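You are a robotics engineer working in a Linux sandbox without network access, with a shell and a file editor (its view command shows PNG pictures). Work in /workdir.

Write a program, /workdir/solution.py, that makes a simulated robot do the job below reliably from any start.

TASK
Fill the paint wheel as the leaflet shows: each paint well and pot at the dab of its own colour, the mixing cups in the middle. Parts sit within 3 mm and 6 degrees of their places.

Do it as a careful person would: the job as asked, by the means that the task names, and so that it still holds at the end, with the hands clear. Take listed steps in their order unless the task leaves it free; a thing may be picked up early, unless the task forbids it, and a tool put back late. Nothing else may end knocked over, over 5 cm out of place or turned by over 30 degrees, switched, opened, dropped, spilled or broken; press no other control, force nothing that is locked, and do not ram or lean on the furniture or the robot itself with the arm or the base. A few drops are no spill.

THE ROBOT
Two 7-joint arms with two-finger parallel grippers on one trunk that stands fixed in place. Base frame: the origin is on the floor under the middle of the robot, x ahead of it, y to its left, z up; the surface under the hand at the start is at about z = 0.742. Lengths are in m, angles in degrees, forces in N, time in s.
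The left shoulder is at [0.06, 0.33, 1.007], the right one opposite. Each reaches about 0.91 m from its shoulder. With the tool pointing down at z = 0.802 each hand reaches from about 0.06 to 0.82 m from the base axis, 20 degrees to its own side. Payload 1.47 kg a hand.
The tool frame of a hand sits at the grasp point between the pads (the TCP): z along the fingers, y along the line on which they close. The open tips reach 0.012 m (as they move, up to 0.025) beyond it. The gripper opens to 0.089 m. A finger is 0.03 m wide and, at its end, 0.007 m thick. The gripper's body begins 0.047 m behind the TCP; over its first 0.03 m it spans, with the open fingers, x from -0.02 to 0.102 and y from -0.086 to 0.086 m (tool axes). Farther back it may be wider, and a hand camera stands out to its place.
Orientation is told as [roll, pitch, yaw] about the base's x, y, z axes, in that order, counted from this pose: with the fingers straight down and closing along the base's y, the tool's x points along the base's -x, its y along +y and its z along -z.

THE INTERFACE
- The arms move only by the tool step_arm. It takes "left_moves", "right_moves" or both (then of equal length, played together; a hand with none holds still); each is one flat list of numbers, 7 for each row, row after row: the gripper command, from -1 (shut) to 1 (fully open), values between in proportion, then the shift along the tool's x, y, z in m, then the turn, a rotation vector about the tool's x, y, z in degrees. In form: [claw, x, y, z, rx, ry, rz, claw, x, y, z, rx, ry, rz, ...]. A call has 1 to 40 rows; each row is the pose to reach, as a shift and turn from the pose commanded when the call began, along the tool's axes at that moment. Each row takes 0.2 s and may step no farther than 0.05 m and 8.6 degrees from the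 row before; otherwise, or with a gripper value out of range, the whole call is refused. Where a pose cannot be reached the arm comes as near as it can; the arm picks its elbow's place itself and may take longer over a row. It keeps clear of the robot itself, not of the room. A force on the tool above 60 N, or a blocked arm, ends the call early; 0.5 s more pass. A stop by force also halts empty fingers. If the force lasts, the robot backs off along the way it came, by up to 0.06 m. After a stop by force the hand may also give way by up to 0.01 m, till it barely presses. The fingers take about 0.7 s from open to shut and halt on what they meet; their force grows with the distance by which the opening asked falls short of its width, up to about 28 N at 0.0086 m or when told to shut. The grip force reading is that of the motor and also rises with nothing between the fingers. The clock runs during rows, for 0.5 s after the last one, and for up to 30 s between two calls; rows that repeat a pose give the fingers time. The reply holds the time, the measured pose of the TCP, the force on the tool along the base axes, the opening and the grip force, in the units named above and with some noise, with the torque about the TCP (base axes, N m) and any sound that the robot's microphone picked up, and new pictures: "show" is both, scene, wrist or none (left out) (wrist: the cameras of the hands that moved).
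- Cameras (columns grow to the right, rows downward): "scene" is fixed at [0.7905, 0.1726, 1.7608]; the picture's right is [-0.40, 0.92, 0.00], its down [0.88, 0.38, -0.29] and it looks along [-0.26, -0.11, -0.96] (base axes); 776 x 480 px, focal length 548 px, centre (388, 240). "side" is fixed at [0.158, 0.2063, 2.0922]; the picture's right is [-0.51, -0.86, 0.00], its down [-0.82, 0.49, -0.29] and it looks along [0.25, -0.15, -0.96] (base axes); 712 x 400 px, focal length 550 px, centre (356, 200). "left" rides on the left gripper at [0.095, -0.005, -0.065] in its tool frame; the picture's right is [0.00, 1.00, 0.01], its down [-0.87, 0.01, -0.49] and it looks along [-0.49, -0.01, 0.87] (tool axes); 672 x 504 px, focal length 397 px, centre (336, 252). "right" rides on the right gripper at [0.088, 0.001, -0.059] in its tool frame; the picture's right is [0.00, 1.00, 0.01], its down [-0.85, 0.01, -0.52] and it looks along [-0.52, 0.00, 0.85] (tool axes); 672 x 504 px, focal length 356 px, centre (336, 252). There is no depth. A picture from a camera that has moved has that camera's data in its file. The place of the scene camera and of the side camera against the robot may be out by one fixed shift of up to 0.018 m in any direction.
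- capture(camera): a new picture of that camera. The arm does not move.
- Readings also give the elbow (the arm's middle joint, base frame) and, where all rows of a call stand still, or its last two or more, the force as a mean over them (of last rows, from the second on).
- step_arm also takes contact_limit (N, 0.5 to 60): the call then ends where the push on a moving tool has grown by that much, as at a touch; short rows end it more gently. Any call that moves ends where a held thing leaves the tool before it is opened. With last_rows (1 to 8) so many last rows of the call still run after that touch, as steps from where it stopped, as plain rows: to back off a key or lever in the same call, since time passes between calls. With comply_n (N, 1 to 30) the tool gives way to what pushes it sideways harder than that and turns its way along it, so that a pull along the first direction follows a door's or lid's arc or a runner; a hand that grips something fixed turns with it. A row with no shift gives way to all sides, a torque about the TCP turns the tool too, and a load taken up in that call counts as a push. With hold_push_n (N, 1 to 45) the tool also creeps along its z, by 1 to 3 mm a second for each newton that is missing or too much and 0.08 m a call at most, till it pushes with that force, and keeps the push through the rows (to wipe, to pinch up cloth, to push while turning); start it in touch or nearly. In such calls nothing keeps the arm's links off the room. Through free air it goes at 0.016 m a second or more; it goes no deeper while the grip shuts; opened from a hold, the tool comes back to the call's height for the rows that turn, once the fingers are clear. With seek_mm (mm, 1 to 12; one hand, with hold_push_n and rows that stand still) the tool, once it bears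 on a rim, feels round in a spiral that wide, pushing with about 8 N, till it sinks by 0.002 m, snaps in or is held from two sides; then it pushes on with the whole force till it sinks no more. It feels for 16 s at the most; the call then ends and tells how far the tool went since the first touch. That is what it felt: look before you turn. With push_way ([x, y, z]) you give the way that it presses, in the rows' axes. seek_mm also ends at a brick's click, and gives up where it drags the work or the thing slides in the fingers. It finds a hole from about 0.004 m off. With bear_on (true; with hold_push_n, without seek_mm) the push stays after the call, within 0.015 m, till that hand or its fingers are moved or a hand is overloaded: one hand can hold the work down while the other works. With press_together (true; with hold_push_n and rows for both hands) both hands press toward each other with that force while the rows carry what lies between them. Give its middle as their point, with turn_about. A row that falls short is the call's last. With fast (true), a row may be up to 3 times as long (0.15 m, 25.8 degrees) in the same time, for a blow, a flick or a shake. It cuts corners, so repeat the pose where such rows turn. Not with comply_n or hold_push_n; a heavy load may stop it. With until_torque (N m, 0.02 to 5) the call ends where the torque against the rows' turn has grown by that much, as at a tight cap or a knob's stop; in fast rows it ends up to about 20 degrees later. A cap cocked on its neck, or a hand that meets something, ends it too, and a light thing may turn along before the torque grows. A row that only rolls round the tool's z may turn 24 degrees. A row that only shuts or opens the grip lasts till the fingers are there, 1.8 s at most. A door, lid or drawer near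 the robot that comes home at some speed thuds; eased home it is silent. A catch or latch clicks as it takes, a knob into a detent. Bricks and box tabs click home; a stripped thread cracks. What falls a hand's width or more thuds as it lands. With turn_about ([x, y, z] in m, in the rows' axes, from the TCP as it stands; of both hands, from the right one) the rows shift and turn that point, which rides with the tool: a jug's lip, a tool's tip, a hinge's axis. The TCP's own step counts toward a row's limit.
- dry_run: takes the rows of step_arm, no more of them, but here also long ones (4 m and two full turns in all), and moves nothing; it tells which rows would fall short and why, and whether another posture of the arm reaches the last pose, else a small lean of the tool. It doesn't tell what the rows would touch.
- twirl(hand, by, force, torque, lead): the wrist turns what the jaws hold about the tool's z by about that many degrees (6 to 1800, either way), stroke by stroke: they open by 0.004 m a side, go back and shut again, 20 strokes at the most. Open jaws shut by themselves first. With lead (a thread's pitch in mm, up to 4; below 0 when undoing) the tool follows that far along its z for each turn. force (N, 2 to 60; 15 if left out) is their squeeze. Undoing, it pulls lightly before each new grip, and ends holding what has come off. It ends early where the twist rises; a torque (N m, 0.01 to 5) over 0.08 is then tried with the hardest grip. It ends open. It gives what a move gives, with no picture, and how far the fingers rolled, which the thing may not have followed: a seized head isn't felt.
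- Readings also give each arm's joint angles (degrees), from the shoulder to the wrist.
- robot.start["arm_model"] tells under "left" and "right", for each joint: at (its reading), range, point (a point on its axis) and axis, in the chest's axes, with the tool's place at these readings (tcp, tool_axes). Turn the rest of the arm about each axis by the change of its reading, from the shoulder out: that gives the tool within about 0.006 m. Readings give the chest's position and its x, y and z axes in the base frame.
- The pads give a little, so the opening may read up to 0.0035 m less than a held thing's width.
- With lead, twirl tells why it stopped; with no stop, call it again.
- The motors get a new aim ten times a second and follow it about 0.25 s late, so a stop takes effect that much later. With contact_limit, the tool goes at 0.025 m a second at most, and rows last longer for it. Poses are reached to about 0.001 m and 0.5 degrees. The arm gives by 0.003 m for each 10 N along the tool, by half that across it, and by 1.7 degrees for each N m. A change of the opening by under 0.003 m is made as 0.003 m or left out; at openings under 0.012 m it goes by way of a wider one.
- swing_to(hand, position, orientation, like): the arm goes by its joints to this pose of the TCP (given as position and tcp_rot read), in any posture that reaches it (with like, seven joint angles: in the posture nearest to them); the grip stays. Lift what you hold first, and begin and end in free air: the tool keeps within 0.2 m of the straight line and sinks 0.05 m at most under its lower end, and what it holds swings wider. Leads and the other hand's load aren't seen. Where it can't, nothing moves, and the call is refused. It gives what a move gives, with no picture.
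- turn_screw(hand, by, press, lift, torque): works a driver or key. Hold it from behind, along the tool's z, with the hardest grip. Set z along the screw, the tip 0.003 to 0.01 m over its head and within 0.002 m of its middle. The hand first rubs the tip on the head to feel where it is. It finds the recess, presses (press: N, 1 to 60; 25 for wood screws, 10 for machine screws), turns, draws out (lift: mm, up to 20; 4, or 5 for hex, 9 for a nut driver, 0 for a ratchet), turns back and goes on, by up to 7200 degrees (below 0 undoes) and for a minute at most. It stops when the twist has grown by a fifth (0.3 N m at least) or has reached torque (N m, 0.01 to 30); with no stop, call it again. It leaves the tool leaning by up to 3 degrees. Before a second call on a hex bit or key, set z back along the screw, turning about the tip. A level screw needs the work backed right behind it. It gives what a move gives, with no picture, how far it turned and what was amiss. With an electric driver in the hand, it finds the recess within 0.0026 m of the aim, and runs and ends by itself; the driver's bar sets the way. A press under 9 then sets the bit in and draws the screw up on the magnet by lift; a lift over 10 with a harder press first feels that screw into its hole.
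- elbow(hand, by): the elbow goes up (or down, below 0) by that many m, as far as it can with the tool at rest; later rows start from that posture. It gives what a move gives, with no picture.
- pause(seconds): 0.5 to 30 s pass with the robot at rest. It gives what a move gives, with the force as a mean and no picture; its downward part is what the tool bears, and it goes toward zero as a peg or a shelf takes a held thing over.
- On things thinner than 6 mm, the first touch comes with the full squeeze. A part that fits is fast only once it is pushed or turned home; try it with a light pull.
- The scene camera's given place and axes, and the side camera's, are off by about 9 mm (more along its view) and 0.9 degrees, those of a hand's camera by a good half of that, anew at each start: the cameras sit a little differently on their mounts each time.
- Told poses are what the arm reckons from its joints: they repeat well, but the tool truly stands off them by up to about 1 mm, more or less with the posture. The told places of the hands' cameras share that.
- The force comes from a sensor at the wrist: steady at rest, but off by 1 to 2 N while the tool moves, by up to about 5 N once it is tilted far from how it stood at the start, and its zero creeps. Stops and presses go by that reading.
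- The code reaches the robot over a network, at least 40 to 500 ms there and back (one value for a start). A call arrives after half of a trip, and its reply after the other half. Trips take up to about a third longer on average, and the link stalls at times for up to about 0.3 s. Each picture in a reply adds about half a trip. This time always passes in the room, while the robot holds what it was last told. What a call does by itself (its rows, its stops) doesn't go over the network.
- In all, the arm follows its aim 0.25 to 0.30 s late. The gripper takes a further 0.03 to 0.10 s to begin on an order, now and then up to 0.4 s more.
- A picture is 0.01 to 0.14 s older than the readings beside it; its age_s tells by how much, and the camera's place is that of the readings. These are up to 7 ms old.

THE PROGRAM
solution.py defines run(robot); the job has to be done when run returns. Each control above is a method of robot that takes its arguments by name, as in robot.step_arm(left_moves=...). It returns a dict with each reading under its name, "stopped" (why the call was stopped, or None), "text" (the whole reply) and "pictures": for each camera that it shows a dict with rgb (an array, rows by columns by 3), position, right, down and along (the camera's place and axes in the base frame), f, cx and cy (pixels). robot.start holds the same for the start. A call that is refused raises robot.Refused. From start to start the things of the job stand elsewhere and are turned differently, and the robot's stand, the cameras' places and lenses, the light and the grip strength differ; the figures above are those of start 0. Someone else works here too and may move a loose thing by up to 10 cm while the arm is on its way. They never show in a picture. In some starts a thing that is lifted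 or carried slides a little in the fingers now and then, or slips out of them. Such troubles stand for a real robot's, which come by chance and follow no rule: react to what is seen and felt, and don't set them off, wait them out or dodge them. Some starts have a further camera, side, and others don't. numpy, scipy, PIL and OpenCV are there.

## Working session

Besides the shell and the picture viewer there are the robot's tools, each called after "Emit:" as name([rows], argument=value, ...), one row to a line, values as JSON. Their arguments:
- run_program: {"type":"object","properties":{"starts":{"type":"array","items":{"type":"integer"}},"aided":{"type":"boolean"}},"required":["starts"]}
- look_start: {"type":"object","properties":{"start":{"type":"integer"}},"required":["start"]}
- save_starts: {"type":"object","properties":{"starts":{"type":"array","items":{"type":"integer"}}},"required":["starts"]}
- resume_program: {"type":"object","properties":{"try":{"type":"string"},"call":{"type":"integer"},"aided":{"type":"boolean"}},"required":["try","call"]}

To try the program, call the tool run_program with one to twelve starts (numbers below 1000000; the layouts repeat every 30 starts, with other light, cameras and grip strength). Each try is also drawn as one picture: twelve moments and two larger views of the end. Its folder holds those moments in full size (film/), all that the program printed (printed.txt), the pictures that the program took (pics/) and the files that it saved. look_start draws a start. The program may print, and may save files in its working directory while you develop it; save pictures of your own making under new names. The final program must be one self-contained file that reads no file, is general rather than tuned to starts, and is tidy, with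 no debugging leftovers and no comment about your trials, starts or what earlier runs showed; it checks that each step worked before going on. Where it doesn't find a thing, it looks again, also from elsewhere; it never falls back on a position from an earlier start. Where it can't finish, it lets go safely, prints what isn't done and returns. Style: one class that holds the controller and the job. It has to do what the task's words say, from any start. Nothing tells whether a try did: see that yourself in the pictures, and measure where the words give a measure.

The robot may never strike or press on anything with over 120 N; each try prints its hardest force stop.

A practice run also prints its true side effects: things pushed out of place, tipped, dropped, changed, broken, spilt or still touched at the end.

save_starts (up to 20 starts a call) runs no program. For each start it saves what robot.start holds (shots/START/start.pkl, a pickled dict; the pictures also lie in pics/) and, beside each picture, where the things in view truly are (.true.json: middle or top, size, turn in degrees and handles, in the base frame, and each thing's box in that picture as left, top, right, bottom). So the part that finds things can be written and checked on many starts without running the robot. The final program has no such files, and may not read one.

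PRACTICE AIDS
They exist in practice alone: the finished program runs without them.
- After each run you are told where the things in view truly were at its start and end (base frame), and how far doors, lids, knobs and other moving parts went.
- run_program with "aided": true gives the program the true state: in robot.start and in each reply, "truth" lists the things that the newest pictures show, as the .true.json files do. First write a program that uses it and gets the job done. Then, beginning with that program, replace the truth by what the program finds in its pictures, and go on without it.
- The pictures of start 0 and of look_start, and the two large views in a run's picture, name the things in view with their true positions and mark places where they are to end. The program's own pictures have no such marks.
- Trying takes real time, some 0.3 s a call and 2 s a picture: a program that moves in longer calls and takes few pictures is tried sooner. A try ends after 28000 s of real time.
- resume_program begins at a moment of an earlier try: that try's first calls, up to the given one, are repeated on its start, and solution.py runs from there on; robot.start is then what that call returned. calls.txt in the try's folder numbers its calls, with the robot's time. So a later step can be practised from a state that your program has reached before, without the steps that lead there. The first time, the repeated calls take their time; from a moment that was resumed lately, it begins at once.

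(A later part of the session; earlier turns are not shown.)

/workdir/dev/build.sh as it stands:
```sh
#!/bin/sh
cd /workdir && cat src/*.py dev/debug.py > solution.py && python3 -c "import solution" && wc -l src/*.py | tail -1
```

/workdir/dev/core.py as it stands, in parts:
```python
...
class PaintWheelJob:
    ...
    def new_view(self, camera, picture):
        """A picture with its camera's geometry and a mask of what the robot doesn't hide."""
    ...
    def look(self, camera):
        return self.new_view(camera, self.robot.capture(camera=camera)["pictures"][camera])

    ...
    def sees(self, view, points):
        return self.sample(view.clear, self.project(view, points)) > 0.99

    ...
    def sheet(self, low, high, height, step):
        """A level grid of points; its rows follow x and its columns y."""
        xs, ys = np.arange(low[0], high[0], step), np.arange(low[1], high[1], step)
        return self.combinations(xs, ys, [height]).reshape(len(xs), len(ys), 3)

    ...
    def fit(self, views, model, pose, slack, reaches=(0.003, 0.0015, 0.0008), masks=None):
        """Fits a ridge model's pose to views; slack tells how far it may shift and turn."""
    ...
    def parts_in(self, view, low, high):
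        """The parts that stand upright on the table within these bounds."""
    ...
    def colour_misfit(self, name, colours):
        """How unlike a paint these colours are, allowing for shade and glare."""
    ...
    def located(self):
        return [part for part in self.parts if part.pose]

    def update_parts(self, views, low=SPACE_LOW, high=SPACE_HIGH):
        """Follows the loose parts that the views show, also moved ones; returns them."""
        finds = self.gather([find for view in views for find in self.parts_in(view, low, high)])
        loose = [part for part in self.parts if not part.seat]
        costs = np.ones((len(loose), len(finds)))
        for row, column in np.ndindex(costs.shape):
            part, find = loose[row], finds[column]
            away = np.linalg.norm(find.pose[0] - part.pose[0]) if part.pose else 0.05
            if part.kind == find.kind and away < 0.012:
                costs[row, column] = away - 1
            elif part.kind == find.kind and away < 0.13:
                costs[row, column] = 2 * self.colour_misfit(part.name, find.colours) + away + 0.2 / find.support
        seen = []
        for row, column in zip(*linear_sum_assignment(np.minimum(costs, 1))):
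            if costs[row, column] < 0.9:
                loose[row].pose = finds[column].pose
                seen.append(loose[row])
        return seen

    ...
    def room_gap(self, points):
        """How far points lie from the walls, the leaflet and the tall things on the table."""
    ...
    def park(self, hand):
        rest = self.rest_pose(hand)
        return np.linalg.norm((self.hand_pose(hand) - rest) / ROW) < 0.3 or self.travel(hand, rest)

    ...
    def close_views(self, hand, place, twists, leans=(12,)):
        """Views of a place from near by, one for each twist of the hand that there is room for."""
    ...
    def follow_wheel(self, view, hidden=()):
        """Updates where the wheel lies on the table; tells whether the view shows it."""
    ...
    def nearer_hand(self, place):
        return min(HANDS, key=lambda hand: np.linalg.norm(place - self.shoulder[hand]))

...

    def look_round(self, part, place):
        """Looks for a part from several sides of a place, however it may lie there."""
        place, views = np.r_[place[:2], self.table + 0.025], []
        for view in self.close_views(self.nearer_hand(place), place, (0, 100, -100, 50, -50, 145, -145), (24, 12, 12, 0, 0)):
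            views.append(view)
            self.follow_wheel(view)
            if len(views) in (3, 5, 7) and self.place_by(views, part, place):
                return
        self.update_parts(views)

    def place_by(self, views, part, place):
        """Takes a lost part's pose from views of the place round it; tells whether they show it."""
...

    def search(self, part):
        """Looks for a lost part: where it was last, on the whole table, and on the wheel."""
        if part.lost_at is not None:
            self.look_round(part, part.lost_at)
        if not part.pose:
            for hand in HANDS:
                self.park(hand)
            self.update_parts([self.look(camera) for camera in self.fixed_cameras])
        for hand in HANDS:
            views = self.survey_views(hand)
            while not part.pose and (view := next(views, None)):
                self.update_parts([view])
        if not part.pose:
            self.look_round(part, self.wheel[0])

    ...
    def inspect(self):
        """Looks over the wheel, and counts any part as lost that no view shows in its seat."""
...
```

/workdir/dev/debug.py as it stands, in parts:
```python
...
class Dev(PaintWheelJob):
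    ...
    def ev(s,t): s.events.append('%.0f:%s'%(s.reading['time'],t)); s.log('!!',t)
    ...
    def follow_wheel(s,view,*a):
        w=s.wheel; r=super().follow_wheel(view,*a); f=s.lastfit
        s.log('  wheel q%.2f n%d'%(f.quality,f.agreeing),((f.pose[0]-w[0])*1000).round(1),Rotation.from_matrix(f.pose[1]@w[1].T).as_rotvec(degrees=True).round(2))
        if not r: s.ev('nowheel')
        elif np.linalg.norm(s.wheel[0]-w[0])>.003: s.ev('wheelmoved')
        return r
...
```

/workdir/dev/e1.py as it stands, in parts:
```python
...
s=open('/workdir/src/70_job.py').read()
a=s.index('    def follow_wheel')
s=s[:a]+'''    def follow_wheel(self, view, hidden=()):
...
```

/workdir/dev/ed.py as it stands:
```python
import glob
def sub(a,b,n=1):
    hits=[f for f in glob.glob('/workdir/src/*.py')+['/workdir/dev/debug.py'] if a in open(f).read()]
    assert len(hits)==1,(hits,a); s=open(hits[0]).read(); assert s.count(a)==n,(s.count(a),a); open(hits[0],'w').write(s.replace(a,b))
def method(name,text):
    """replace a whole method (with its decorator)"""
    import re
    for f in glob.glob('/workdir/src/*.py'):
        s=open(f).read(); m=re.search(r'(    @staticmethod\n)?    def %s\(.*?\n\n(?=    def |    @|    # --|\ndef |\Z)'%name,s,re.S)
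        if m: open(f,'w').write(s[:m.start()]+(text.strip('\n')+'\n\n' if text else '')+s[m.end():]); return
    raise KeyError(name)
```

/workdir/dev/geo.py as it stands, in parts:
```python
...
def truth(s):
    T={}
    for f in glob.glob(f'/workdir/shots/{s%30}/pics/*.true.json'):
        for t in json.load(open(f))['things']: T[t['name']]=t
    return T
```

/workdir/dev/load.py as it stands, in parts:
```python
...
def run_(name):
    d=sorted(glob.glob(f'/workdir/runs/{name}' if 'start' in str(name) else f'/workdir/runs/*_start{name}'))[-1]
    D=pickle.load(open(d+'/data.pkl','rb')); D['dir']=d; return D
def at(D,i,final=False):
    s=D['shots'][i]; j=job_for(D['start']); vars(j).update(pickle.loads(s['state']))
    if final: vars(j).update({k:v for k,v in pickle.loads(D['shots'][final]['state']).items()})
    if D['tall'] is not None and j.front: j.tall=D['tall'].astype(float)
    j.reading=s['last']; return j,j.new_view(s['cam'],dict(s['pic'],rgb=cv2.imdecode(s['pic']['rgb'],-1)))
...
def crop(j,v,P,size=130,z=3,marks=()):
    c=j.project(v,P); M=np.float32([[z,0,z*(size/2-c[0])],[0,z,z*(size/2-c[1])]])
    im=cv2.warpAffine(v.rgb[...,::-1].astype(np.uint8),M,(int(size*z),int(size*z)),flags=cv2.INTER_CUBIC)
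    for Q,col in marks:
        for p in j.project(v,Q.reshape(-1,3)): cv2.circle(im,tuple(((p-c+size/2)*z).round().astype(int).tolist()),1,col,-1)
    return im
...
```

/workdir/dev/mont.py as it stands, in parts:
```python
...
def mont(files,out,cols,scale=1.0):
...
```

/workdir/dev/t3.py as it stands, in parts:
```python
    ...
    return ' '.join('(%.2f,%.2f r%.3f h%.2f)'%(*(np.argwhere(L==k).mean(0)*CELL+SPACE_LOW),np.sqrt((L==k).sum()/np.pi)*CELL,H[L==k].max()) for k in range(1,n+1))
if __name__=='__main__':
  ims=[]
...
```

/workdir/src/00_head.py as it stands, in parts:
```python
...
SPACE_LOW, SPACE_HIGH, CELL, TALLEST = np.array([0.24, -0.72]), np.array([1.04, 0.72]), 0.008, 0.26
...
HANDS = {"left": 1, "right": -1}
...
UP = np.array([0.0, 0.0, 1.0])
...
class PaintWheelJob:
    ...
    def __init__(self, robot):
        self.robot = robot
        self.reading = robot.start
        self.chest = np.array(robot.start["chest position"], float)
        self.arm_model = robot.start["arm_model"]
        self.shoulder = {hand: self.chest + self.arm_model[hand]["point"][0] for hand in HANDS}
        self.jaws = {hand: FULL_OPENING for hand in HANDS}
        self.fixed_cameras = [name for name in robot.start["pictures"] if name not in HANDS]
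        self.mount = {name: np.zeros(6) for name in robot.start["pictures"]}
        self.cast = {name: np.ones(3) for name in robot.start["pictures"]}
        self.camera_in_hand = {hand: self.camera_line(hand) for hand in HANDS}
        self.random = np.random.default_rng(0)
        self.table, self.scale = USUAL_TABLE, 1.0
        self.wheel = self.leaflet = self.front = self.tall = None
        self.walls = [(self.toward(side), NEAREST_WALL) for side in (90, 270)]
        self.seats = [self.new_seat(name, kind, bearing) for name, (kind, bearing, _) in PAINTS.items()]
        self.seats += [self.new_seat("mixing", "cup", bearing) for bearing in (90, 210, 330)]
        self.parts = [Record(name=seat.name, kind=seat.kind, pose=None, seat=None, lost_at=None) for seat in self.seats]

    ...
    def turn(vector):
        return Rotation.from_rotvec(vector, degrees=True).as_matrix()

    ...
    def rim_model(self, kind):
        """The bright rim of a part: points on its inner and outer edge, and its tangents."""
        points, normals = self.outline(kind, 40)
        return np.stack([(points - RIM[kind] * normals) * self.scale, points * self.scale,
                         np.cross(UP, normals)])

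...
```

Emit:
run_program(starts=[9,10,12,13,14,15,16,18], aided=true)

```text
start 9: the program ran to its end; ended at 814 s after 446 calls; force stops 0; side effects: none; picture: runs/014_start9/film.png
truly, at the start (base frame, m): paint wheel base middle [0.616, -0.048, 0.758], turned -97.0 degrees; lemon yellow paint well middle [0.549, 0.234, 0.757], turned -14.0 degrees; ochre paint well middle [0.706, 0.211, 0.757], turned 13.0 degrees; orange paint well middle [0.392, -0.284, 0.757], turned 91.0 degrees; scarlet paint well middle [0.696, -0.283, 0.757], turned -102.0 degrees; rose paint well middle [0.576, 0.301, 0.757], turned -148.0 degrees; violet paint well middle [0.761, 0.145, 0.757], turned -8.0 degrees; ultramarine paint well middle [0.463, 0.049, 0.757], turned 5.0 degrees; turquoise paint well middle [0.512, -0.5, 0.757], turned -166.0 degrees; sap green paint well middle [0.651, -0.242, 0.757], turned 56.0 degrees; umber paint well middle [0.645, 0.153, 0.757], turned 58.0 degrees; pale grey paint well middle [0.704, -0.374, 0.757], turned -129.0 degrees; lamp black paint well middle [0.409, -0.191, 0.757], turned -173.0 degrees; sky blue gouache pot middle [0.483, -0.201, 0.759], turned -126.0 degrees; mint green gouache pot middle [0.5, -0.274, 0.759], turned -124.0 degrees; crimson gouache pot middle [0.576, 0.184, 0.759], turned -19.0 degrees
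truly, at the end (base frame, m): paint wheel base middle [0.616, -0.048, 0.758], turned -97.0 degrees; lemon yellow paint well middle [0.7, -0.059, 0.769], turned -8.0 degrees; ochre paint well middle [0.683, -0.1, 0.769], turned -37.0 degrees; orange paint well middle [0.649, -0.126, 0.769], turned 113.0 degrees; scarlet paint well middle [0.606, -0.132, 0.769], turned -98.0 degrees; rose paint well middle [0.565, -0.116, 0.769], turned -127.0 degrees; violet paint well middle [0.538, -0.081, 0.769], turned -158.0 degrees; ultramarine paint well middle [0.533, -0.038, 0.769], turned -7.0 degrees; turquoise paint well middle [0.549, 0.003, 0.769], turned 142.0 degrees; sap green paint well middle [0.584, 0.029, 0.769], turned 113.0 degrees; umber paint well middle [0.627, 0.035, 0.769], turned 82.0 degrees; pale grey paint well middle [0.667, 0.019, 0.769], turned -126.0 degrees; lamp black paint well middle [0.694, -0.017, 0.769], turned -157.0 degrees; sky blue gouache pot middle [0.701, -0.158, 0.77], turned -132.0 degrees; mint green gouache pot middle [0.726, 0.037, 0.77], turned 75.0 degrees; crimson gouache pot middle [0.531, 0.061, 0.77], turned -27.0 degrees
The paint wheel is filled.
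214:notake ochre; 214:search ochre; 217:nowheel; 237:nowheel; 237:found z18 t1; 576:seek-4; 624:SLIP; 624:NOTSEATED; 624:search mint green; 654:found z34 t64; 683:nowheel cpu 27

start 10: the program ran to its end; ended at 610 s after 398 calls; force stops 0; side effects: none; picture: runs/014_start10/film.png
truly, at the start (base frame, m): paint wheel base middle [0.647, -0.023, 0.74], turned -103.0 degrees; lemon yellow paint well middle [0.461, -0.163, 0.74], turned -10.0 degrees; ochre paint well middle [0.714, 0.355, 0.74], turned 92.0 degrees; orange paint well middle [0.694, 0.262, 0.74], turned 109.0 degrees; scarlet paint well middle [0.55, -0.258, 0.74], turned 120.0 degrees; rose paint well middle [0.797, 0.256, 0.74], turned -77.0 degrees; violet paint well middle [0.691, -0.26, 0.74], turned -7.0 degrees; ultramarine paint well middle [0.372, -0.357, 0.74], turned 134.0 degrees; turquoise paint well middle [0.709, 0.189, 0.74], turned -92.0 degrees; sap green paint well middle [0.56, -0.387, 0.74], turned -34.0 degrees; umber paint well middle [0.654, -0.357, 0.74], turned -143.0 degrees; pale grey paint well middle [0.523, 0.295, 0.74], turned 150.0 degrees; lamp black paint well middle [0.786, 0.159, 0.74], turned -53.0 degrees; sky blue gouache pot middle [0.736, -0.309, 0.741], turned 88.0 degrees; mint green gouache pot middle [0.753, -0.24, 0.741], turned -105.0 degrees; crimson gouache pot middle [0.86, 0.196, 0.741], turned -71.0 degrees
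truly, at the end (base frame, m): paint wheel base middle [0.643, -0.022, 0.74], turned -104.0 degrees; lemon yellow paint well middle [0.737, -0.045, 0.753], turned 166.0 degrees; ochre paint well middle [0.714, -0.089, 0.753], turned -44.0 degrees; orange paint well middle [0.671, -0.114, 0.753], turned 106.0 degrees; scarlet paint well middle [0.622, -0.116, 0.753], turned 76.0 degrees; rose paint well middle [0.577, -0.092, 0.753], turned -134.0 degrees; violet paint well middle [0.552, -0.049, 0.753], turned 17.0 degrees; ultramarine paint well middle [0.551, 0.0, 0.753], turned 166.0 degrees; turquoise paint well middle [0.574, 0.043, 0.753], turned -44.0 degrees; sap green paint well middle [0.617, 0.07, 0.753], turned -74.0 degrees; umber paint well middle [0.666, 0.071, 0.753], turned -104.0 degrees; pale grey paint well middle [0.71, 0.047, 0.753], turned 46.0 degrees; lamp black paint well middle [0.735, 0.005, 0.753], turned 16.0 degrees; sky blue gouache pot middle [0.726, -0.158, 0.754], turned 135.0 degrees; mint green gouache pot middle [0.779, 0.06, 0.754], turned -44.0 degrees; crimson gouache pot middle [0.561, 0.112, 0.754], turned -130.0 degrees
The paint wheel is filled.
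350:seek-4; 353:wheelmoved; 482:slid3; 537:seek-3 cpu 22

start 12: the program ran to its end; ended at 1187 s after 626 calls; force stops 0; side effects: none; picture: runs/014_start12/film.png
truly, at the start (base frame, m): paint wheel base middle [0.673, -0.082, 0.752], turned -96.0 degrees; lemon yellow paint well middle [0.704, 0.164, 0.752], turned 1.0 degrees; ochre paint well middle [0.393, -0.093, 0.752], turned 138.0 degrees; orange paint well middle [0.536, -0.288, 0.752], turned 81.0 degrees; scarlet paint well middle [0.672, -0.407, 0.752], turned -133.0 degrees; rose paint well middle [0.677, -0.293, 0.752], turned 68.0 degrees; violet paint well middle [0.865, 0.204, 0.752], turned 169.0 degrees; ultramarine paint well middle [0.61, -0.321, 0.752], turned 106.0 degrees; turquoise paint well middle [0.639, -0.46, 0.752], turned 105.0 degrees; sap green paint well middle [0.604, -0.253, 0.752], turned 87.0 degrees; umber paint well middle [0.588, 0.109, 0.752], turned -128.0 degrees; pale grey paint well middle [0.709, 0.261, 0.752], turned 126.0 degrees; lamp black paint well middle [0.456, 0.088, 0.752], turned 97.0 degrees; sky blue gouache pot middle [0.799, 0.297, 0.753], turned 20.0 degrees; mint green gouache pot middle [0.797, -0.272, 0.753], turned -122.0 degrees; crimson gouache pot middle [0.8, 0.13, 0.753], turned -96.0 degrees
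truly, at the end (base frame, m): paint wheel base middle [0.673, -0.083, 0.752], turned -96.0 degrees; lemon yellow paint well middle [0.756, -0.091, 0.763], turned -6.0 degrees; ochre paint well middle [0.393, -0.093, 0.752], turned 138.0 degrees; orange paint well middle [0.707, -0.159, 0.763], turned 114.0 degrees; scarlet paint well middle [0.665, -0.166, 0.763], turned -96.0 degrees; rose paint well middle [0.623, -0.151, 0.763], turned 54.0 degrees; violet paint well middle [0.596, -0.118, 0.763], turned 24.0 degrees; ultramarine paint well middle [0.59, -0.075, 0.763], turned 174.0 degrees; turquoise paint well middle [0.605, -0.034, 0.763], turned 145.0 degrees; sap green paint well middle [0.639, -0.007, 0.763], turned 115.0 degrees; umber paint well middle [0.682, 0.0, 0.763], turned -96.0 degrees; pale grey paint well middle [0.721, -0.016, 0.763], turned 54.0 degrees; lamp black paint well middle [0.749, -0.049, 0.763], turned 24.0 degrees; sky blue gouache pot middle [0.759, -0.19, 0.764], turned -71.0 degrees; mint green gouache pot middle [0.78, 0.003, 0.764], turned -97.0 degrees; crimson gouache pot middle [0.586, 0.024, 0.764], turned -147.0 degrees
Not done: ochre well.
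150:located 18; 197:search ochre; 285:notfound; 302:notfound; 332:notfound; 381:notake turquoise; 381:search turquoise; 383:nowheel; 401:nowheel; 401:found z18 t0; 468:stage violet; 520:seek-4; 559:seek-3; 771:stage sky blue; 816:seek-3; 894:search ochre; 978:notfound; 994:notfound; 1025:notfound; 1039:search ochre; 1123:notfound; 1139:notfound; 1170:notfound cpu 91

start 13: the program ran to its end; ended at 783 s after 416 calls; force stops 0; side effects: none; picture: runs/014_start13/film.png
truly, at the start (base frame, m): paint wheel base middle [0.668, 0.11, 0.75], turned -85.0 degrees; lemon yellow paint well middle [0.592, 0.399, 0.749], turned 74.0 degrees; ochre paint well middle [0.532, 0.41, 0.749], turned -93.0 degrees; orange paint well middle [0.742, 0.5, 0.749], turned -51.0 degrees; scarlet paint well middle [0.647, 0.313, 0.749], turned -38.0 degrees; rose paint well middle [0.429, -0.114, 0.749], turned 107.0 degrees; violet paint well middle [0.736, -0.087, 0.749], turned 139.0 degrees; ultramarine paint well middle [0.649, -0.159, 0.749], turned 0.0 degrees; turquoise paint well middle [0.587, -0.158, 0.749], turned 49.0 degrees; sap green paint well middle [0.669, 0.396, 0.749], turned -102.0 degrees; umber paint well middle [0.429, 0.441, 0.749], turned 8.0 degrees; pale grey paint well middle [0.795, -0.21, 0.749], turned 7.0 degrees; lamp black paint well middle [0.64, -0.103, 0.749], turned 85.0 degrees; sky blue gouache pot middle [0.443, 0.133, 0.751], turned 72.0 degrees; mint green gouache pot middle [0.721, 0.379, 0.751], turned -158.0 degrees; crimson gouache pot middle [0.376, -0.214, 0.751], turned 127.0 degrees
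truly, at the end (base frame, m): paint wheel base middle [0.665, 0.109, 0.75], turned -85.0 degrees; lemon yellow paint well middle [0.761, 0.118, 0.762], turned 5.0 degrees; ochre paint well middle [0.753, 0.069, 0.762], turned 156.0 degrees; orange paint well middle [0.721, 0.03, 0.762], turned -55.0 degrees; scarlet paint well middle [0.674, 0.013, 0.762], turned -85.0 degrees; rose paint well middle [0.625, 0.022, 0.762], turned 65.0 degrees; violet paint well middle [0.587, 0.055, 0.762], turned -145.0 degrees; ultramarine paint well middle [0.569, 0.101, 0.762], turned 5.0 degrees; turquoise paint well middle [0.578, 0.15, 0.762], turned 155.0 degrees; sap green paint well middle [0.61, 0.188, 0.762], turned -55.0 degrees; umber paint well middle [0.657, 0.205, 0.762], turned -85.0 degrees; pale grey paint well middle [0.706, 0.196, 0.762], turned 65.0 degrees; lamp black paint well middle [0.744, 0.164, 0.762], turned 35.0 degrees; sky blue gouache pot middle [0.787, 0.007, 0.764], turned 2.0 degrees; mint green gouache pot middle [0.767, 0.231, 0.764], turned 177.0 degrees; crimson gouache pot middle [0.544, 0.21, 0.764], turned 43.0 degrees
The paint wheel is filled.
432:stage pale grey; 538:seek-4; 576:seek-3; 583:moved crimson; 668:slid2 cpu 25

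start 14: the program ran to its end; ended at 792 s after 447 calls; force stops 0; side effects: none; picture: runs/014_start14/film.png
truly, at the start (base frame, m): paint wheel base middle [0.629, 0.073, 0.759], turned -88.0 degrees; lemon yellow paint well middle [0.583, 0.257, 0.759], turned 80.0 degrees; ochre paint well middle [0.524, 0.364, 0.759], turned 99.0 degrees; orange paint well middle [0.59, 0.33, 0.759], turned -66.0 degrees; scarlet paint well middle [0.723, 0.389, 0.759], turned -108.0 degrees; rose paint well middle [0.542, 0.433, 0.759], turned -7.0 degrees; violet paint well middle [0.764, 0.331, 0.759], turned 66.0 degrees; ultramarine paint well middle [0.663, 0.275, 0.759], turned -43.0 degrees; turquoise paint well middle [0.807, -0.326, 0.759], turned 78.0 degrees; sap green paint well middle [0.54, -0.18, 0.759], turned 117.0 degrees; umber paint well middle [0.61, -0.117, 0.759], turned -70.0 degrees; pale grey paint well middle [0.588, -0.279, 0.759], turned -137.0 degrees; lamp black paint well middle [0.471, -0.174, 0.759], turned 104.0 degrees; sky blue gouache pot middle [0.413, 0.313, 0.76], turned 155.0 degrees; mint green gouache pot middle [0.361, 0.2, 0.76], turned 141.0 degrees; crimson gouache pot middle [0.685, -0.165, 0.76], turned 142.0 degrees
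truly, at the end (base frame, m): paint wheel base middle [0.628, 0.073, 0.759], turned -88.0 degrees; lemon yellow paint well middle [0.722, 0.077, 0.771], turned 2.0 degrees; ochre paint well middle [0.711, 0.029, 0.771], turned 152.0 degrees; orange paint well middle [0.678, -0.007, 0.771], turned -58.0 degrees; scarlet paint well middle [0.632, -0.021, 0.771], turned -88.0 degrees; rose paint well middle [0.584, -0.011, 0.771], turned -118.0 degrees; violet paint well middle [0.548, 0.023, 0.771], turned 32.0 degrees; ultramarine paint well middle [0.534, 0.069, 0.771], turned -178.0 degrees; turquoise paint well middle [0.545, 0.117, 0.771], turned 152.0 degrees; sap green paint well middle [0.578, 0.152, 0.771], turned 122.0 degrees; umber paint well middle [0.625, 0.167, 0.771], turned -87.0 degrees; pale grey paint well middle [0.672, 0.156, 0.771], turned -118.0 degrees; lamp black paint well middle [0.708, 0.123, 0.771], turned -148.0 degrees; sky blue gouache pot middle [0.741, -0.033, 0.773], turned -170.0 degrees; mint green gouache pot middle [0.734, 0.187, 0.773], turned 142.0 degrees; crimson gouache pot middle [0.514, 0.178, 0.773], turned -168.0 degrees
The paint wheel is filled.
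176:SLIP; 176:notake orange; 176:search orange; 192:nowheel; 192:found z20 t1; 249:seek-0; 249:high ochre; 252:slid5; 393:notake rose; 393:search rose; 396:nowheel; 401:nowheel; 411:nowheel; 411:found z20 t1; 589:seek-3; 670:seek-3; 690:SLIP; 690:notake mixing; 690:search mixing; 692:nowheel; 706:nowheel; 706:found z24 t0 cpu 31

start 15: the program ran to its end; ended at 752 s after 411 calls; force stops 0; side effects: none; picture: runs/014_start15/film.png
truly, at the start (base frame, m): paint wheel base middle [0.691, -0.008, 0.741], turned -75.0 degrees; lemon yellow paint well middle [0.76, -0.27, 0.741], turned 51.0 degrees; ochre paint well middle [0.858, -0.272, 0.741], turned 154.0 degrees; orange paint well middle [0.482, 0.25, 0.741], turned -8.0 degrees; scarlet paint well middle [0.512, -0.198, 0.741], turned 102.0 degrees; rose paint well middle [0.714, -0.388, 0.741], turned 113.0 degrees; violet paint well middle [0.482, 0.141, 0.741], turned -158.0 degrees; ultramarine paint well middle [0.618, -0.231, 0.741], turned -74.0 degrees; turquoise paint well middle [0.742, 0.327, 0.741], turned 65.0 degrees; sap green paint well middle [0.693, -0.286, 0.741], turned -9.0 degrees; umber paint well middle [0.633, 0.31, 0.741], turned 150.0 degrees; pale grey paint well middle [0.554, 0.326, 0.741], turned 59.0 degrees; lamp black paint well middle [0.639, 0.177, 0.741], turned 117.0 degrees; sky blue gouache pot middle [0.697, -0.203, 0.742], turned 8.0 degrees; mint green gouache pot middle [0.601, 0.228, 0.742], turned 5.0 degrees; crimson gouache pot middle [0.528, -0.332, 0.742], turned -160.0 degrees
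truly, at the end (base frame, m): paint wheel base middle [0.687, -0.011, 0.741], turned -75.0 degrees; lemon yellow paint well middle [0.78, 0.014, 0.753], turned 15.0 degrees; ochre paint well middle [0.78, -0.036, 0.753], turned 165.0 degrees; orange paint well middle [0.755, -0.079, 0.753], turned -45.0 degrees; scarlet paint well middle [0.712, -0.104, 0.753], turned 105.0 degrees; rose paint well middle [0.663, -0.104, 0.753], turned 75.0 degrees; violet paint well middle [0.619, -0.078, 0.753], turned -135.0 degrees; ultramarine paint well middle [0.595, -0.036, 0.753], turned 15.0 degrees; turquoise paint well middle [0.594, 0.013, 0.753], turned -15.0 degrees; sap green paint well middle [0.619, 0.056, 0.753], turned -45.0 degrees; umber paint well middle [0.662, 0.081, 0.753], turned -75.0 degrees; pale grey paint well middle [0.712, 0.082, 0.753], turned 75.0 degrees; lamp black paint well middle [0.755, 0.056, 0.753], turned 45.0 degrees; sky blue gouache pot middle [0.824, -0.09, 0.755], turned 57.0 degrees; mint green gouache pot middle [0.767, 0.126, 0.755], turned 5.0 degrees; crimson gouache pot middle [0.551, 0.068, 0.755], turned -115.0 degrees
The paint wheel is filled.
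289:seek-4; 366:seek-4; 369:wheelmoved; 522:seek-4; 525:wheelmoved; 631:slid3; 696:notake mixing; 696:search mixing; 716:found z25 t0 cpu 24

start 16: the program ran to its end; ended at 611 s after 404 calls; force stops 0; side effects: none; picture: runs/014_start16/film.png
truly, at the start (base frame, m): paint wheel base middle [0.701, -0.106, 0.754], turned -93.0 degrees; lemon yellow paint well middle [0.77, -0.397, 0.754], turned -84.0 degrees; ochre paint well middle [0.658, -0.303, 0.754], turned -77.0 degrees; orange paint well middle [0.596, -0.382, 0.754], turned 82.0 degrees; scarlet paint well middle [0.675, 0.112, 0.754], turned 75.0 degrees; rose paint well middle [0.714, -0.432, 0.754], turned 114.0 degrees; violet paint well middle [0.623, 0.176, 0.754], turned -50.0 degrees; ultramarine paint well middle [0.542, -0.291, 0.754], turned -63.0 degrees; turquoise paint well middle [0.43, -0.269, 0.754], turned -110.0 degrees; sap green paint well middle [0.546, -0.463, 0.754], turned 36.0 degrees; umber paint well middle [0.821, 0.098, 0.754], turned -69.0 degrees; pale grey paint well middle [0.713, -0.337, 0.754], turned 86.0 degrees; lamp black paint well middle [0.748, 0.243, 0.754], turned -13.0 degrees; sky blue gouache pot middle [0.424, -0.338, 0.755], turned 76.0 degrees; mint green gouache pot middle [0.752, 0.084, 0.755], turned 39.0 degrees; crimson gouache pot middle [0.584, 0.107, 0.755], turned 72.0 degrees
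truly, at the end (base frame, m): paint wheel base middle [0.701, -0.106, 0.754], turned -93.0 degrees; lemon yellow paint well middle [0.796, -0.111, 0.767], turned -3.0 degrees; ochre paint well middle [0.781, -0.159, 0.767], turned -33.0 degrees; orange paint well middle [0.744, -0.191, 0.767], turned 117.0 degrees; scarlet paint well middle [0.696, -0.201, 0.767], turned 87.0 degrees; rose paint well middle [0.649, -0.186, 0.767], turned 57.0 degrees; violet paint well middle [0.616, -0.15, 0.767], turned -153.0 degrees; ultramarine paint well middle [0.606, -0.101, 0.767], turned -3.0 degrees; turquoise paint well middle [0.621, -0.054, 0.767], turned -33.0 degrees; sap green paint well middle [0.658, -0.022, 0.767], turned -63.0 degrees; umber paint well middle [0.706, -0.011, 0.767], turned -93.0 degrees; pale grey paint well middle [0.753, -0.027, 0.767], turned 57.0 degrees; lamp black paint well middle [0.786, -0.064, 0.767], turned -153.0 degrees; sky blue gouache pot middle [0.806, -0.224, 0.768], turned 163.0 degrees; mint green gouache pot middle [0.817, -0.002, 0.768], turned -9.0 degrees; crimson gouache pot middle [0.597, 0.01, 0.768], turned 68.0 degrees
The paint wheel is filled.
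458:slid5 cpu 22

start 18: the program ran to its end; ended at 832 s after 447 calls; force stops 0; side effects: none; picture: runs/014_start18/film.png
truly, at the start (base frame, m): paint wheel base middle [0.668, -0.058, 0.754], turned -93.0 degrees; lemon yellow paint well middle [0.799, -0.342, 0.754], turned -105.0 degrees; ochre paint well middle [0.411, -0.252, 0.754], turned 86.0 degrees; orange paint well middle [0.43, -0.171, 0.754], turned 66.0 degrees; scarlet paint well middle [0.445, -0.487, 0.754], turned -165.0 degrees; rose paint well middle [0.758, 0.284, 0.754], turned 48.0 degrees; violet paint well middle [0.658, 0.178, 0.754], turned -102.0 degrees; ultramarine paint well middle [0.393, 0.237, 0.754], turned 98.0 degrees; turquoise paint well middle [0.432, -0.357, 0.754], turned -34.0 degrees; sap green paint well middle [0.654, -0.345, 0.754], turned -80.0 degrees; umber paint well middle [0.756, 0.191, 0.754], turned 27.0 degrees; pale grey paint well middle [0.748, 0.115, 0.754], turned 110.0 degrees; lamp black paint well middle [0.632, -0.232, 0.754], turned 64.0 degrees; sky blue gouache pot middle [0.671, 0.227, 0.755], turned -91.0 degrees; mint green gouache pot middle [0.698, -0.317, 0.755], turned -132.0 degrees; crimson gouache pot middle [0.67, -0.263, 0.755], turned 144.0 degrees
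truly, at the end (base frame, m): paint wheel base middle [0.666, -0.06, 0.754], turned -92.0 degrees; lemon yellow paint well middle [0.751, -0.063, 0.765], turned -2.0 degrees; ochre paint well middle [0.737, -0.105, 0.765], turned -32.0 degrees; orange paint well middle [0.706, -0.135, 0.765], turned 118.0 degrees; scarlet paint well middle [0.663, -0.144, 0.765], turned -92.0 degrees; rose paint well middle [0.621, -0.132, 0.765], turned 58.0 degrees; violet paint well middle [0.591, -0.099, 0.765], turned 28.0 degrees; ultramarine paint well middle [0.581, -0.056, 0.765], turned -2.0 degrees; turquoise paint well middle [0.594, -0.014, 0.765], turned -32.0 degrees; sap green paint well middle [0.627, 0.015, 0.765], turned -62.0 degrees; umber paint well middle [0.669, 0.026, 0.765], turned 88.0 degrees; pale grey paint well middle [0.711, 0.012, 0.765], turned 58.0 degrees; lamp black paint well middle [0.741, -0.02, 0.765], turned 28.0 degrees; sky blue gouache pot middle [0.76, -0.163, 0.766], turned -138.0 degrees; mint green gouache pot middle [0.769, 0.035, 0.766], turned -59.0 degrees; crimson gouache pot middle [0.571, 0.043, 0.766], turned -173.0 degrees
The paint wheel is filled.
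154:located 18; 240:search lemon yellow; 383:SLIP; 383:NOTSEATED; 383:search ultramarine; 400:found z18 t0; 611:seek-4; 643:seek-4; 672:seek-3 cpu 36
```

```bash
cd /workdir/dev && cat > t16.py <<'E'
from load import *
ims=[]
for st,name in ((12,'ochre'),(18,'lemon yellow')):
    D=run_(st); t=truth(st)[name+' paint well']; P=np.r_[t['centre'][:2],0]
    for i in range(12):
        j,v=at(D,i,final=20); P[2]=j.table+.018*j.scale
        if not j.sees(v,P): continue
        f=j.fit([v],j.rim_model('well'),(P,j.turn(t['yaw']*UP)),(0.003, 0.003, 0.0001, 0.1, 0.1, 6))
        for p in j.parts: p.pose=None
        F=[x for x in j.parts_in(v,SPACE_LOW,SPACE_HIGH) if np.linalg.norm(x.pose[0]-P)<.02]
        print(st,i,v.camera,'q%.2f shown %.2f'%(f.quality,f.shown),[(x.kind,round(x.quality,2),x.colour.round(2).tolist(),round(j.colour_misfit(name,[x.colour]),2)) for x in F])
        ims.append(crop(j,v,P,90,2))
mont(ims,'/workdir/view/a.png',8)
E
python3 t16.py | sed 's/np.float64//; s/\([0-9]\.[0-9][0-9]\)[0-9]*/\1/g'
```

```text
12 8 right q1.00 shown 0.82 []
12 10 scene q0.65 shown 1.00 []
18 3 left q0.59 shown 0.85 []
18 5 right q0.80 shown 1.00 []
18 6 right q0.60 shown 1.00 []
18 7 right q0.60 shown 1.00 []
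18 10 scene q0.53 shown 1.00 []
18 11 side q0.57 shown 1.00 []
```

View /workdir/view/a.png

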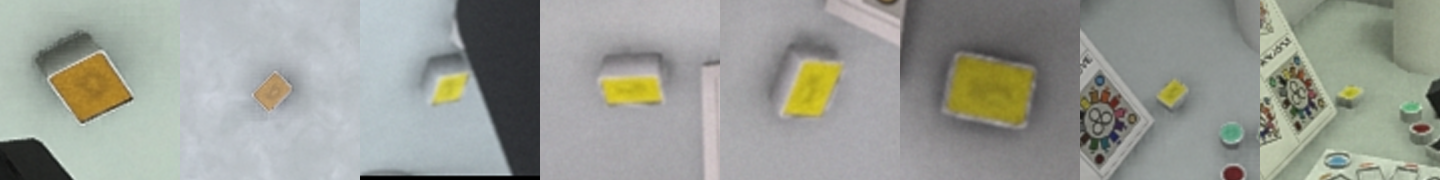

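```bash
cd /workdir/dev && cat > bench.py <<'E'
from load import *
import inspect,textwrap,core,os
def surveys():
    if not os.path.exists('/tmp/surveys.pkl'):
        out=[]
        for d in sorted(glob.glob('/workdir/runs/01[1-9]_*')+glob.glob('/workdir/runs/02*')):
            st=int(d.split('start')[1])
            if any(o[0]==st for o in out): continue
            D=run_(os.path.basename(d)); n=max(i for i in range(14) if D['shots'][i]['cam'] in('scene','side'))+1
            D['shots']=D['shots'][:n]+[D['shots'][n]]; out.append((st,D,n))
        pickle.dump(out,open('/tmp/surveys.pkl','wb'))
    for st,D,n in pickle.load(open('/tmp/surveys.pkl','rb')):
        j=at(D,n)[0]; r=j.reading; j.reading=D['start']; V=[j.new_view(h,D['start']['pictures'][h]) for h in HANDS]; j.reading=r
        yield st,j,V+[at(D,i,final=n)[1] for i in range(n)]
def patch(name,*pairs):
    src=textwrap.dedent(inspect.getsource(getattr(PaintWheelJob,name)))
    for a,b in pairs: assert a in src,a; src=src.replace(a,b)
    ns=vars(core); exec(src,ns); setattr(PaintWheelJob,name,ns[name])
if __name__=='__main__':
    exec(sys.argv[1])
    tot=np.zeros((2,2),int); fp=[]; low=[]; err=[]
    for st,j,V in surveys():
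        known=np.array([p.pose[0][:2] for p in j.located()]+[t['centre'][:2] for n,t in truth(st).items() if 'base' not in n and min(np.linalg.norm(p.pose[0][:2]-t['centre'][:2]) for p in j.located())>.02])
        for p in j.parts: p.pose=None
        hits=np.zeros(len(known),int); f=0
        for v in V:
            F=j.parts_in(v,SPACE_LOW,SPACE_HIGH); vis=j.sees(v,np.c_[known,np.full(len(known),j.table+.02)])
            d=cdist(known,np.array([x.pose[0][:2] for x in F]+[[9,9]])); h=d.min(1)<.008; k=int(v.camera not in HANDS)
            tot[k]+=h.sum(),vis.sum(); hits+=h*(1-k); f+=(d.min(0)[:-1]>=.008).sum()
        fp.append(int(f)); low.append(int(hits.min()))
    print(sys.argv[2],tot.tolist(),'min',low,'fp',sum(fp),fp)
E
G="patch('rim_guesses',('(pale - np.maximum(*sides)) / 0.04','(pale - np.mean(sides, 0)) / 0.05'))"
T="patch('fit',('0.0003 * zoom, 0.6','0.0003 * zoom, 0.85'))"
export OMP_NUM_THREADS=1; (python3 bench.py "" base & python3 bench.py "$G" guess; wait; python3 bench.py "$G;$T" both)
```

```text
base [[2177, 2366], [555, 685]] min [2, 2, 3, 3, 2, 4, 2, 3, 2, 2, 2, 1, 2, 3, 0, 2, 2, 4, 2, 1, 3] fp 15 [0, 1, 0, 0, 1, 3, 0, 1, 0, 1, 3, 0, 1, 1, 1, 0, 0, 0, 1, 1, 0]
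guess [[2161, 2366], [571, 685]] min [2, 2, 2, 3, 4, 3, 2, 2, 2, 2, 2, 2, 2, 2, 2, 1, 2, 4, 3, 2, 3] fp 33 [0, 4, 3, 2, 1, 2, 0, 1, 1, 0, 4, 0, 2, 0, 2, 2, 3, 0, 5, 0, 1]
both [[2170, 2366], [574, 685]] min [2, 2, 2, 3, 4, 3, 2, 3, 2, 2, 2, 2, 2, 2, 2, 1, 2, 4, 3, 2, 3] fp 96 [5, 7, 6, 5, 6, 4, 2, 2, 2, 3, 12, 0, 6, 3, 6, 7, 8, 1, 9, 1, 1]
```

```bash
cd /workdir/dev && export OMP_NUM_THREADS=1
A="ridge = np.clip((pale - np.maximum(*sides)) / 0.04, 0, 1) * shown"
G1="patch('rim_guesses',('$A','ridge = (np.clip((pale - np.maximum(*sides)) / 0.04, 0, 1)+np.clip((pale - np.mean(sides,0)) / 0.05, 0, 1))/2 * shown'))"
G2="patch('rim_guesses',('$A','ridge = (.3*np.clip((pale - np.maximum(*sides)) / 0.04, 0, 1)+.7*np.clip((pale - np.mean(sides,0)) / 0.05, 0, 1)) * shown'),('[:30]','[:60]'))"
time (python3 bench.py "$G1" avg & python3 bench.py "$G2" avg60; wait)
```

```text
avg [[2213, 2366], [595, 685]] min [3, 2, 3, 3, 3, 4, 2, 3, 2, 2, 2, 1, 2, 3, 2, 2, 2, 4, 3, 0, 3] fp 25 [0, 2, 2, 1, 1, 4, 0, 0, 0, 0, 2, 0, 3, 1, 1, 1, 3, 2, 1, 1, 0]
avg60 [[2250, 2366], [632, 685]] min [3, 2, 3, 3, 4, 4, 2, 2, 2, 2, 2, 3, 2, 3, 3, 2, 2, 4, 3, 2, 3] fp 59 [1, 5, 5, 3, 3, 5, 0, 1, 1, 3, 6, 4, 5, 1, 1, 3, 5, 2, 3, 1, 1]
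real	1m56.436s
user	3m28.741s
sys	0m11.915s
```

```bash
cd /workdir/dev && cat > e6.py <<'E'
from ed import *
sub('''            ridge = np.clip((pale - np.maximum(*sides)) / 0.04, 0, 1) * shown
''','''            ridge = shown * (0.3 * np.clip((pale - np.max(sides, 0)) / 0.04, 0, 1)
                             + 0.7 * np.clip((pale - np.mean(sides, 0)) / 0.05, 0, 1))
''')
sub('[:30]:','[:60]:')
sub('''            elif part.kind == find.kind and away < 0.13:
''','''            elif part.kind == find.kind and away < 0.13 and missed[row]:
''')
sub('''        costs = np.ones((len(loose), len(finds)))
''','''        missed = [not part.pose or any(self.sees(view, part.pose[0]) for view in views) for part in loose]
        costs = np.ones((len(loose), len(finds)))
''')
method('look_round','''
    def look_round(self, part, place, count):
        """Looks for a part from so many sides of a place at most, however it may lie there."""
        place, views = np.r_[place[:2], self.table + 0.025], []
        twists = (0, 100, -100, 50, -50, 145, -145)[:count]
        for view in self.close_views(self.nearer_hand(place), place, twists, (24, 12, 12, 0, 0)):
            views.append(view)
            self.follow_wheel(view)
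            if len(views) in (3, 5) and self.place_by(views, part, place):
                return
        if len(views) not in (0, 3, 5):
            self.place_by(views, part, place)
''')
method('search','''
    def search(self, part):
        """Looks for a lost part: where it was last, then from afar, then all over the table from near by."""
        last = self.wheel[0] if part.lost_at is None else part.lost_at
        self.look_round(part, last, 7)
        if not part.pose:
            for hand in HANDS:
                self.park(hand)
            self.update_parts([self.look(camera) for camera in self.fixed_cameras])
        places = self.sheet((0.41, -0.44), (0.9, 0.45), self.table, 0.22).reshape(-1, 3)
        for place in sorted(places[self.room_gap(places) > 0], key=lambda place: np.linalg.norm(place - last)):
            if not part.pose:
                self.look_round(part, place, 3)
''')
sub("        if not r: s.ev('nowheel')\n        elif np","        if not r and a: s.ev('nowheel')\n        elif np")
E
python3 e6.py && ./build.sh && cat > t17.py <<'E'
from bench import *
for st,j,V in surveys():
    old=[p.pose[0] for p in j.located()]
    for p in j.parts: p.pose=None
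    j.update_parts([v for v in V if v.camera in HANDS]); T=truth(st); bad=[]
    for p in j.parts:
        t=[t for n,t in T.items() if n.startswith(p.name)]
        if not p.pose: bad.append(p.name+' none')
        elif (np.linalg.norm(p.pose[0][:2]-t[0]['centre'][:2]) if t else np.linalg.norm(np.array(old)-p.pose[0],axis=1).min())>.007: bad.append(p.name)
    print(st,bad,end='; ')
E
python3 t17.py
```

```text
 1451 total
0 []; 3 []; 4 []; 5 []; 6 []; 7 []; 19 []; 20 []; 11 []; 17 []; 2 []; 21 []; 8 []; 10 []; 12 []; 13 []; 14 []; 15 []; 16 []; 18 []; 9 []; 
```

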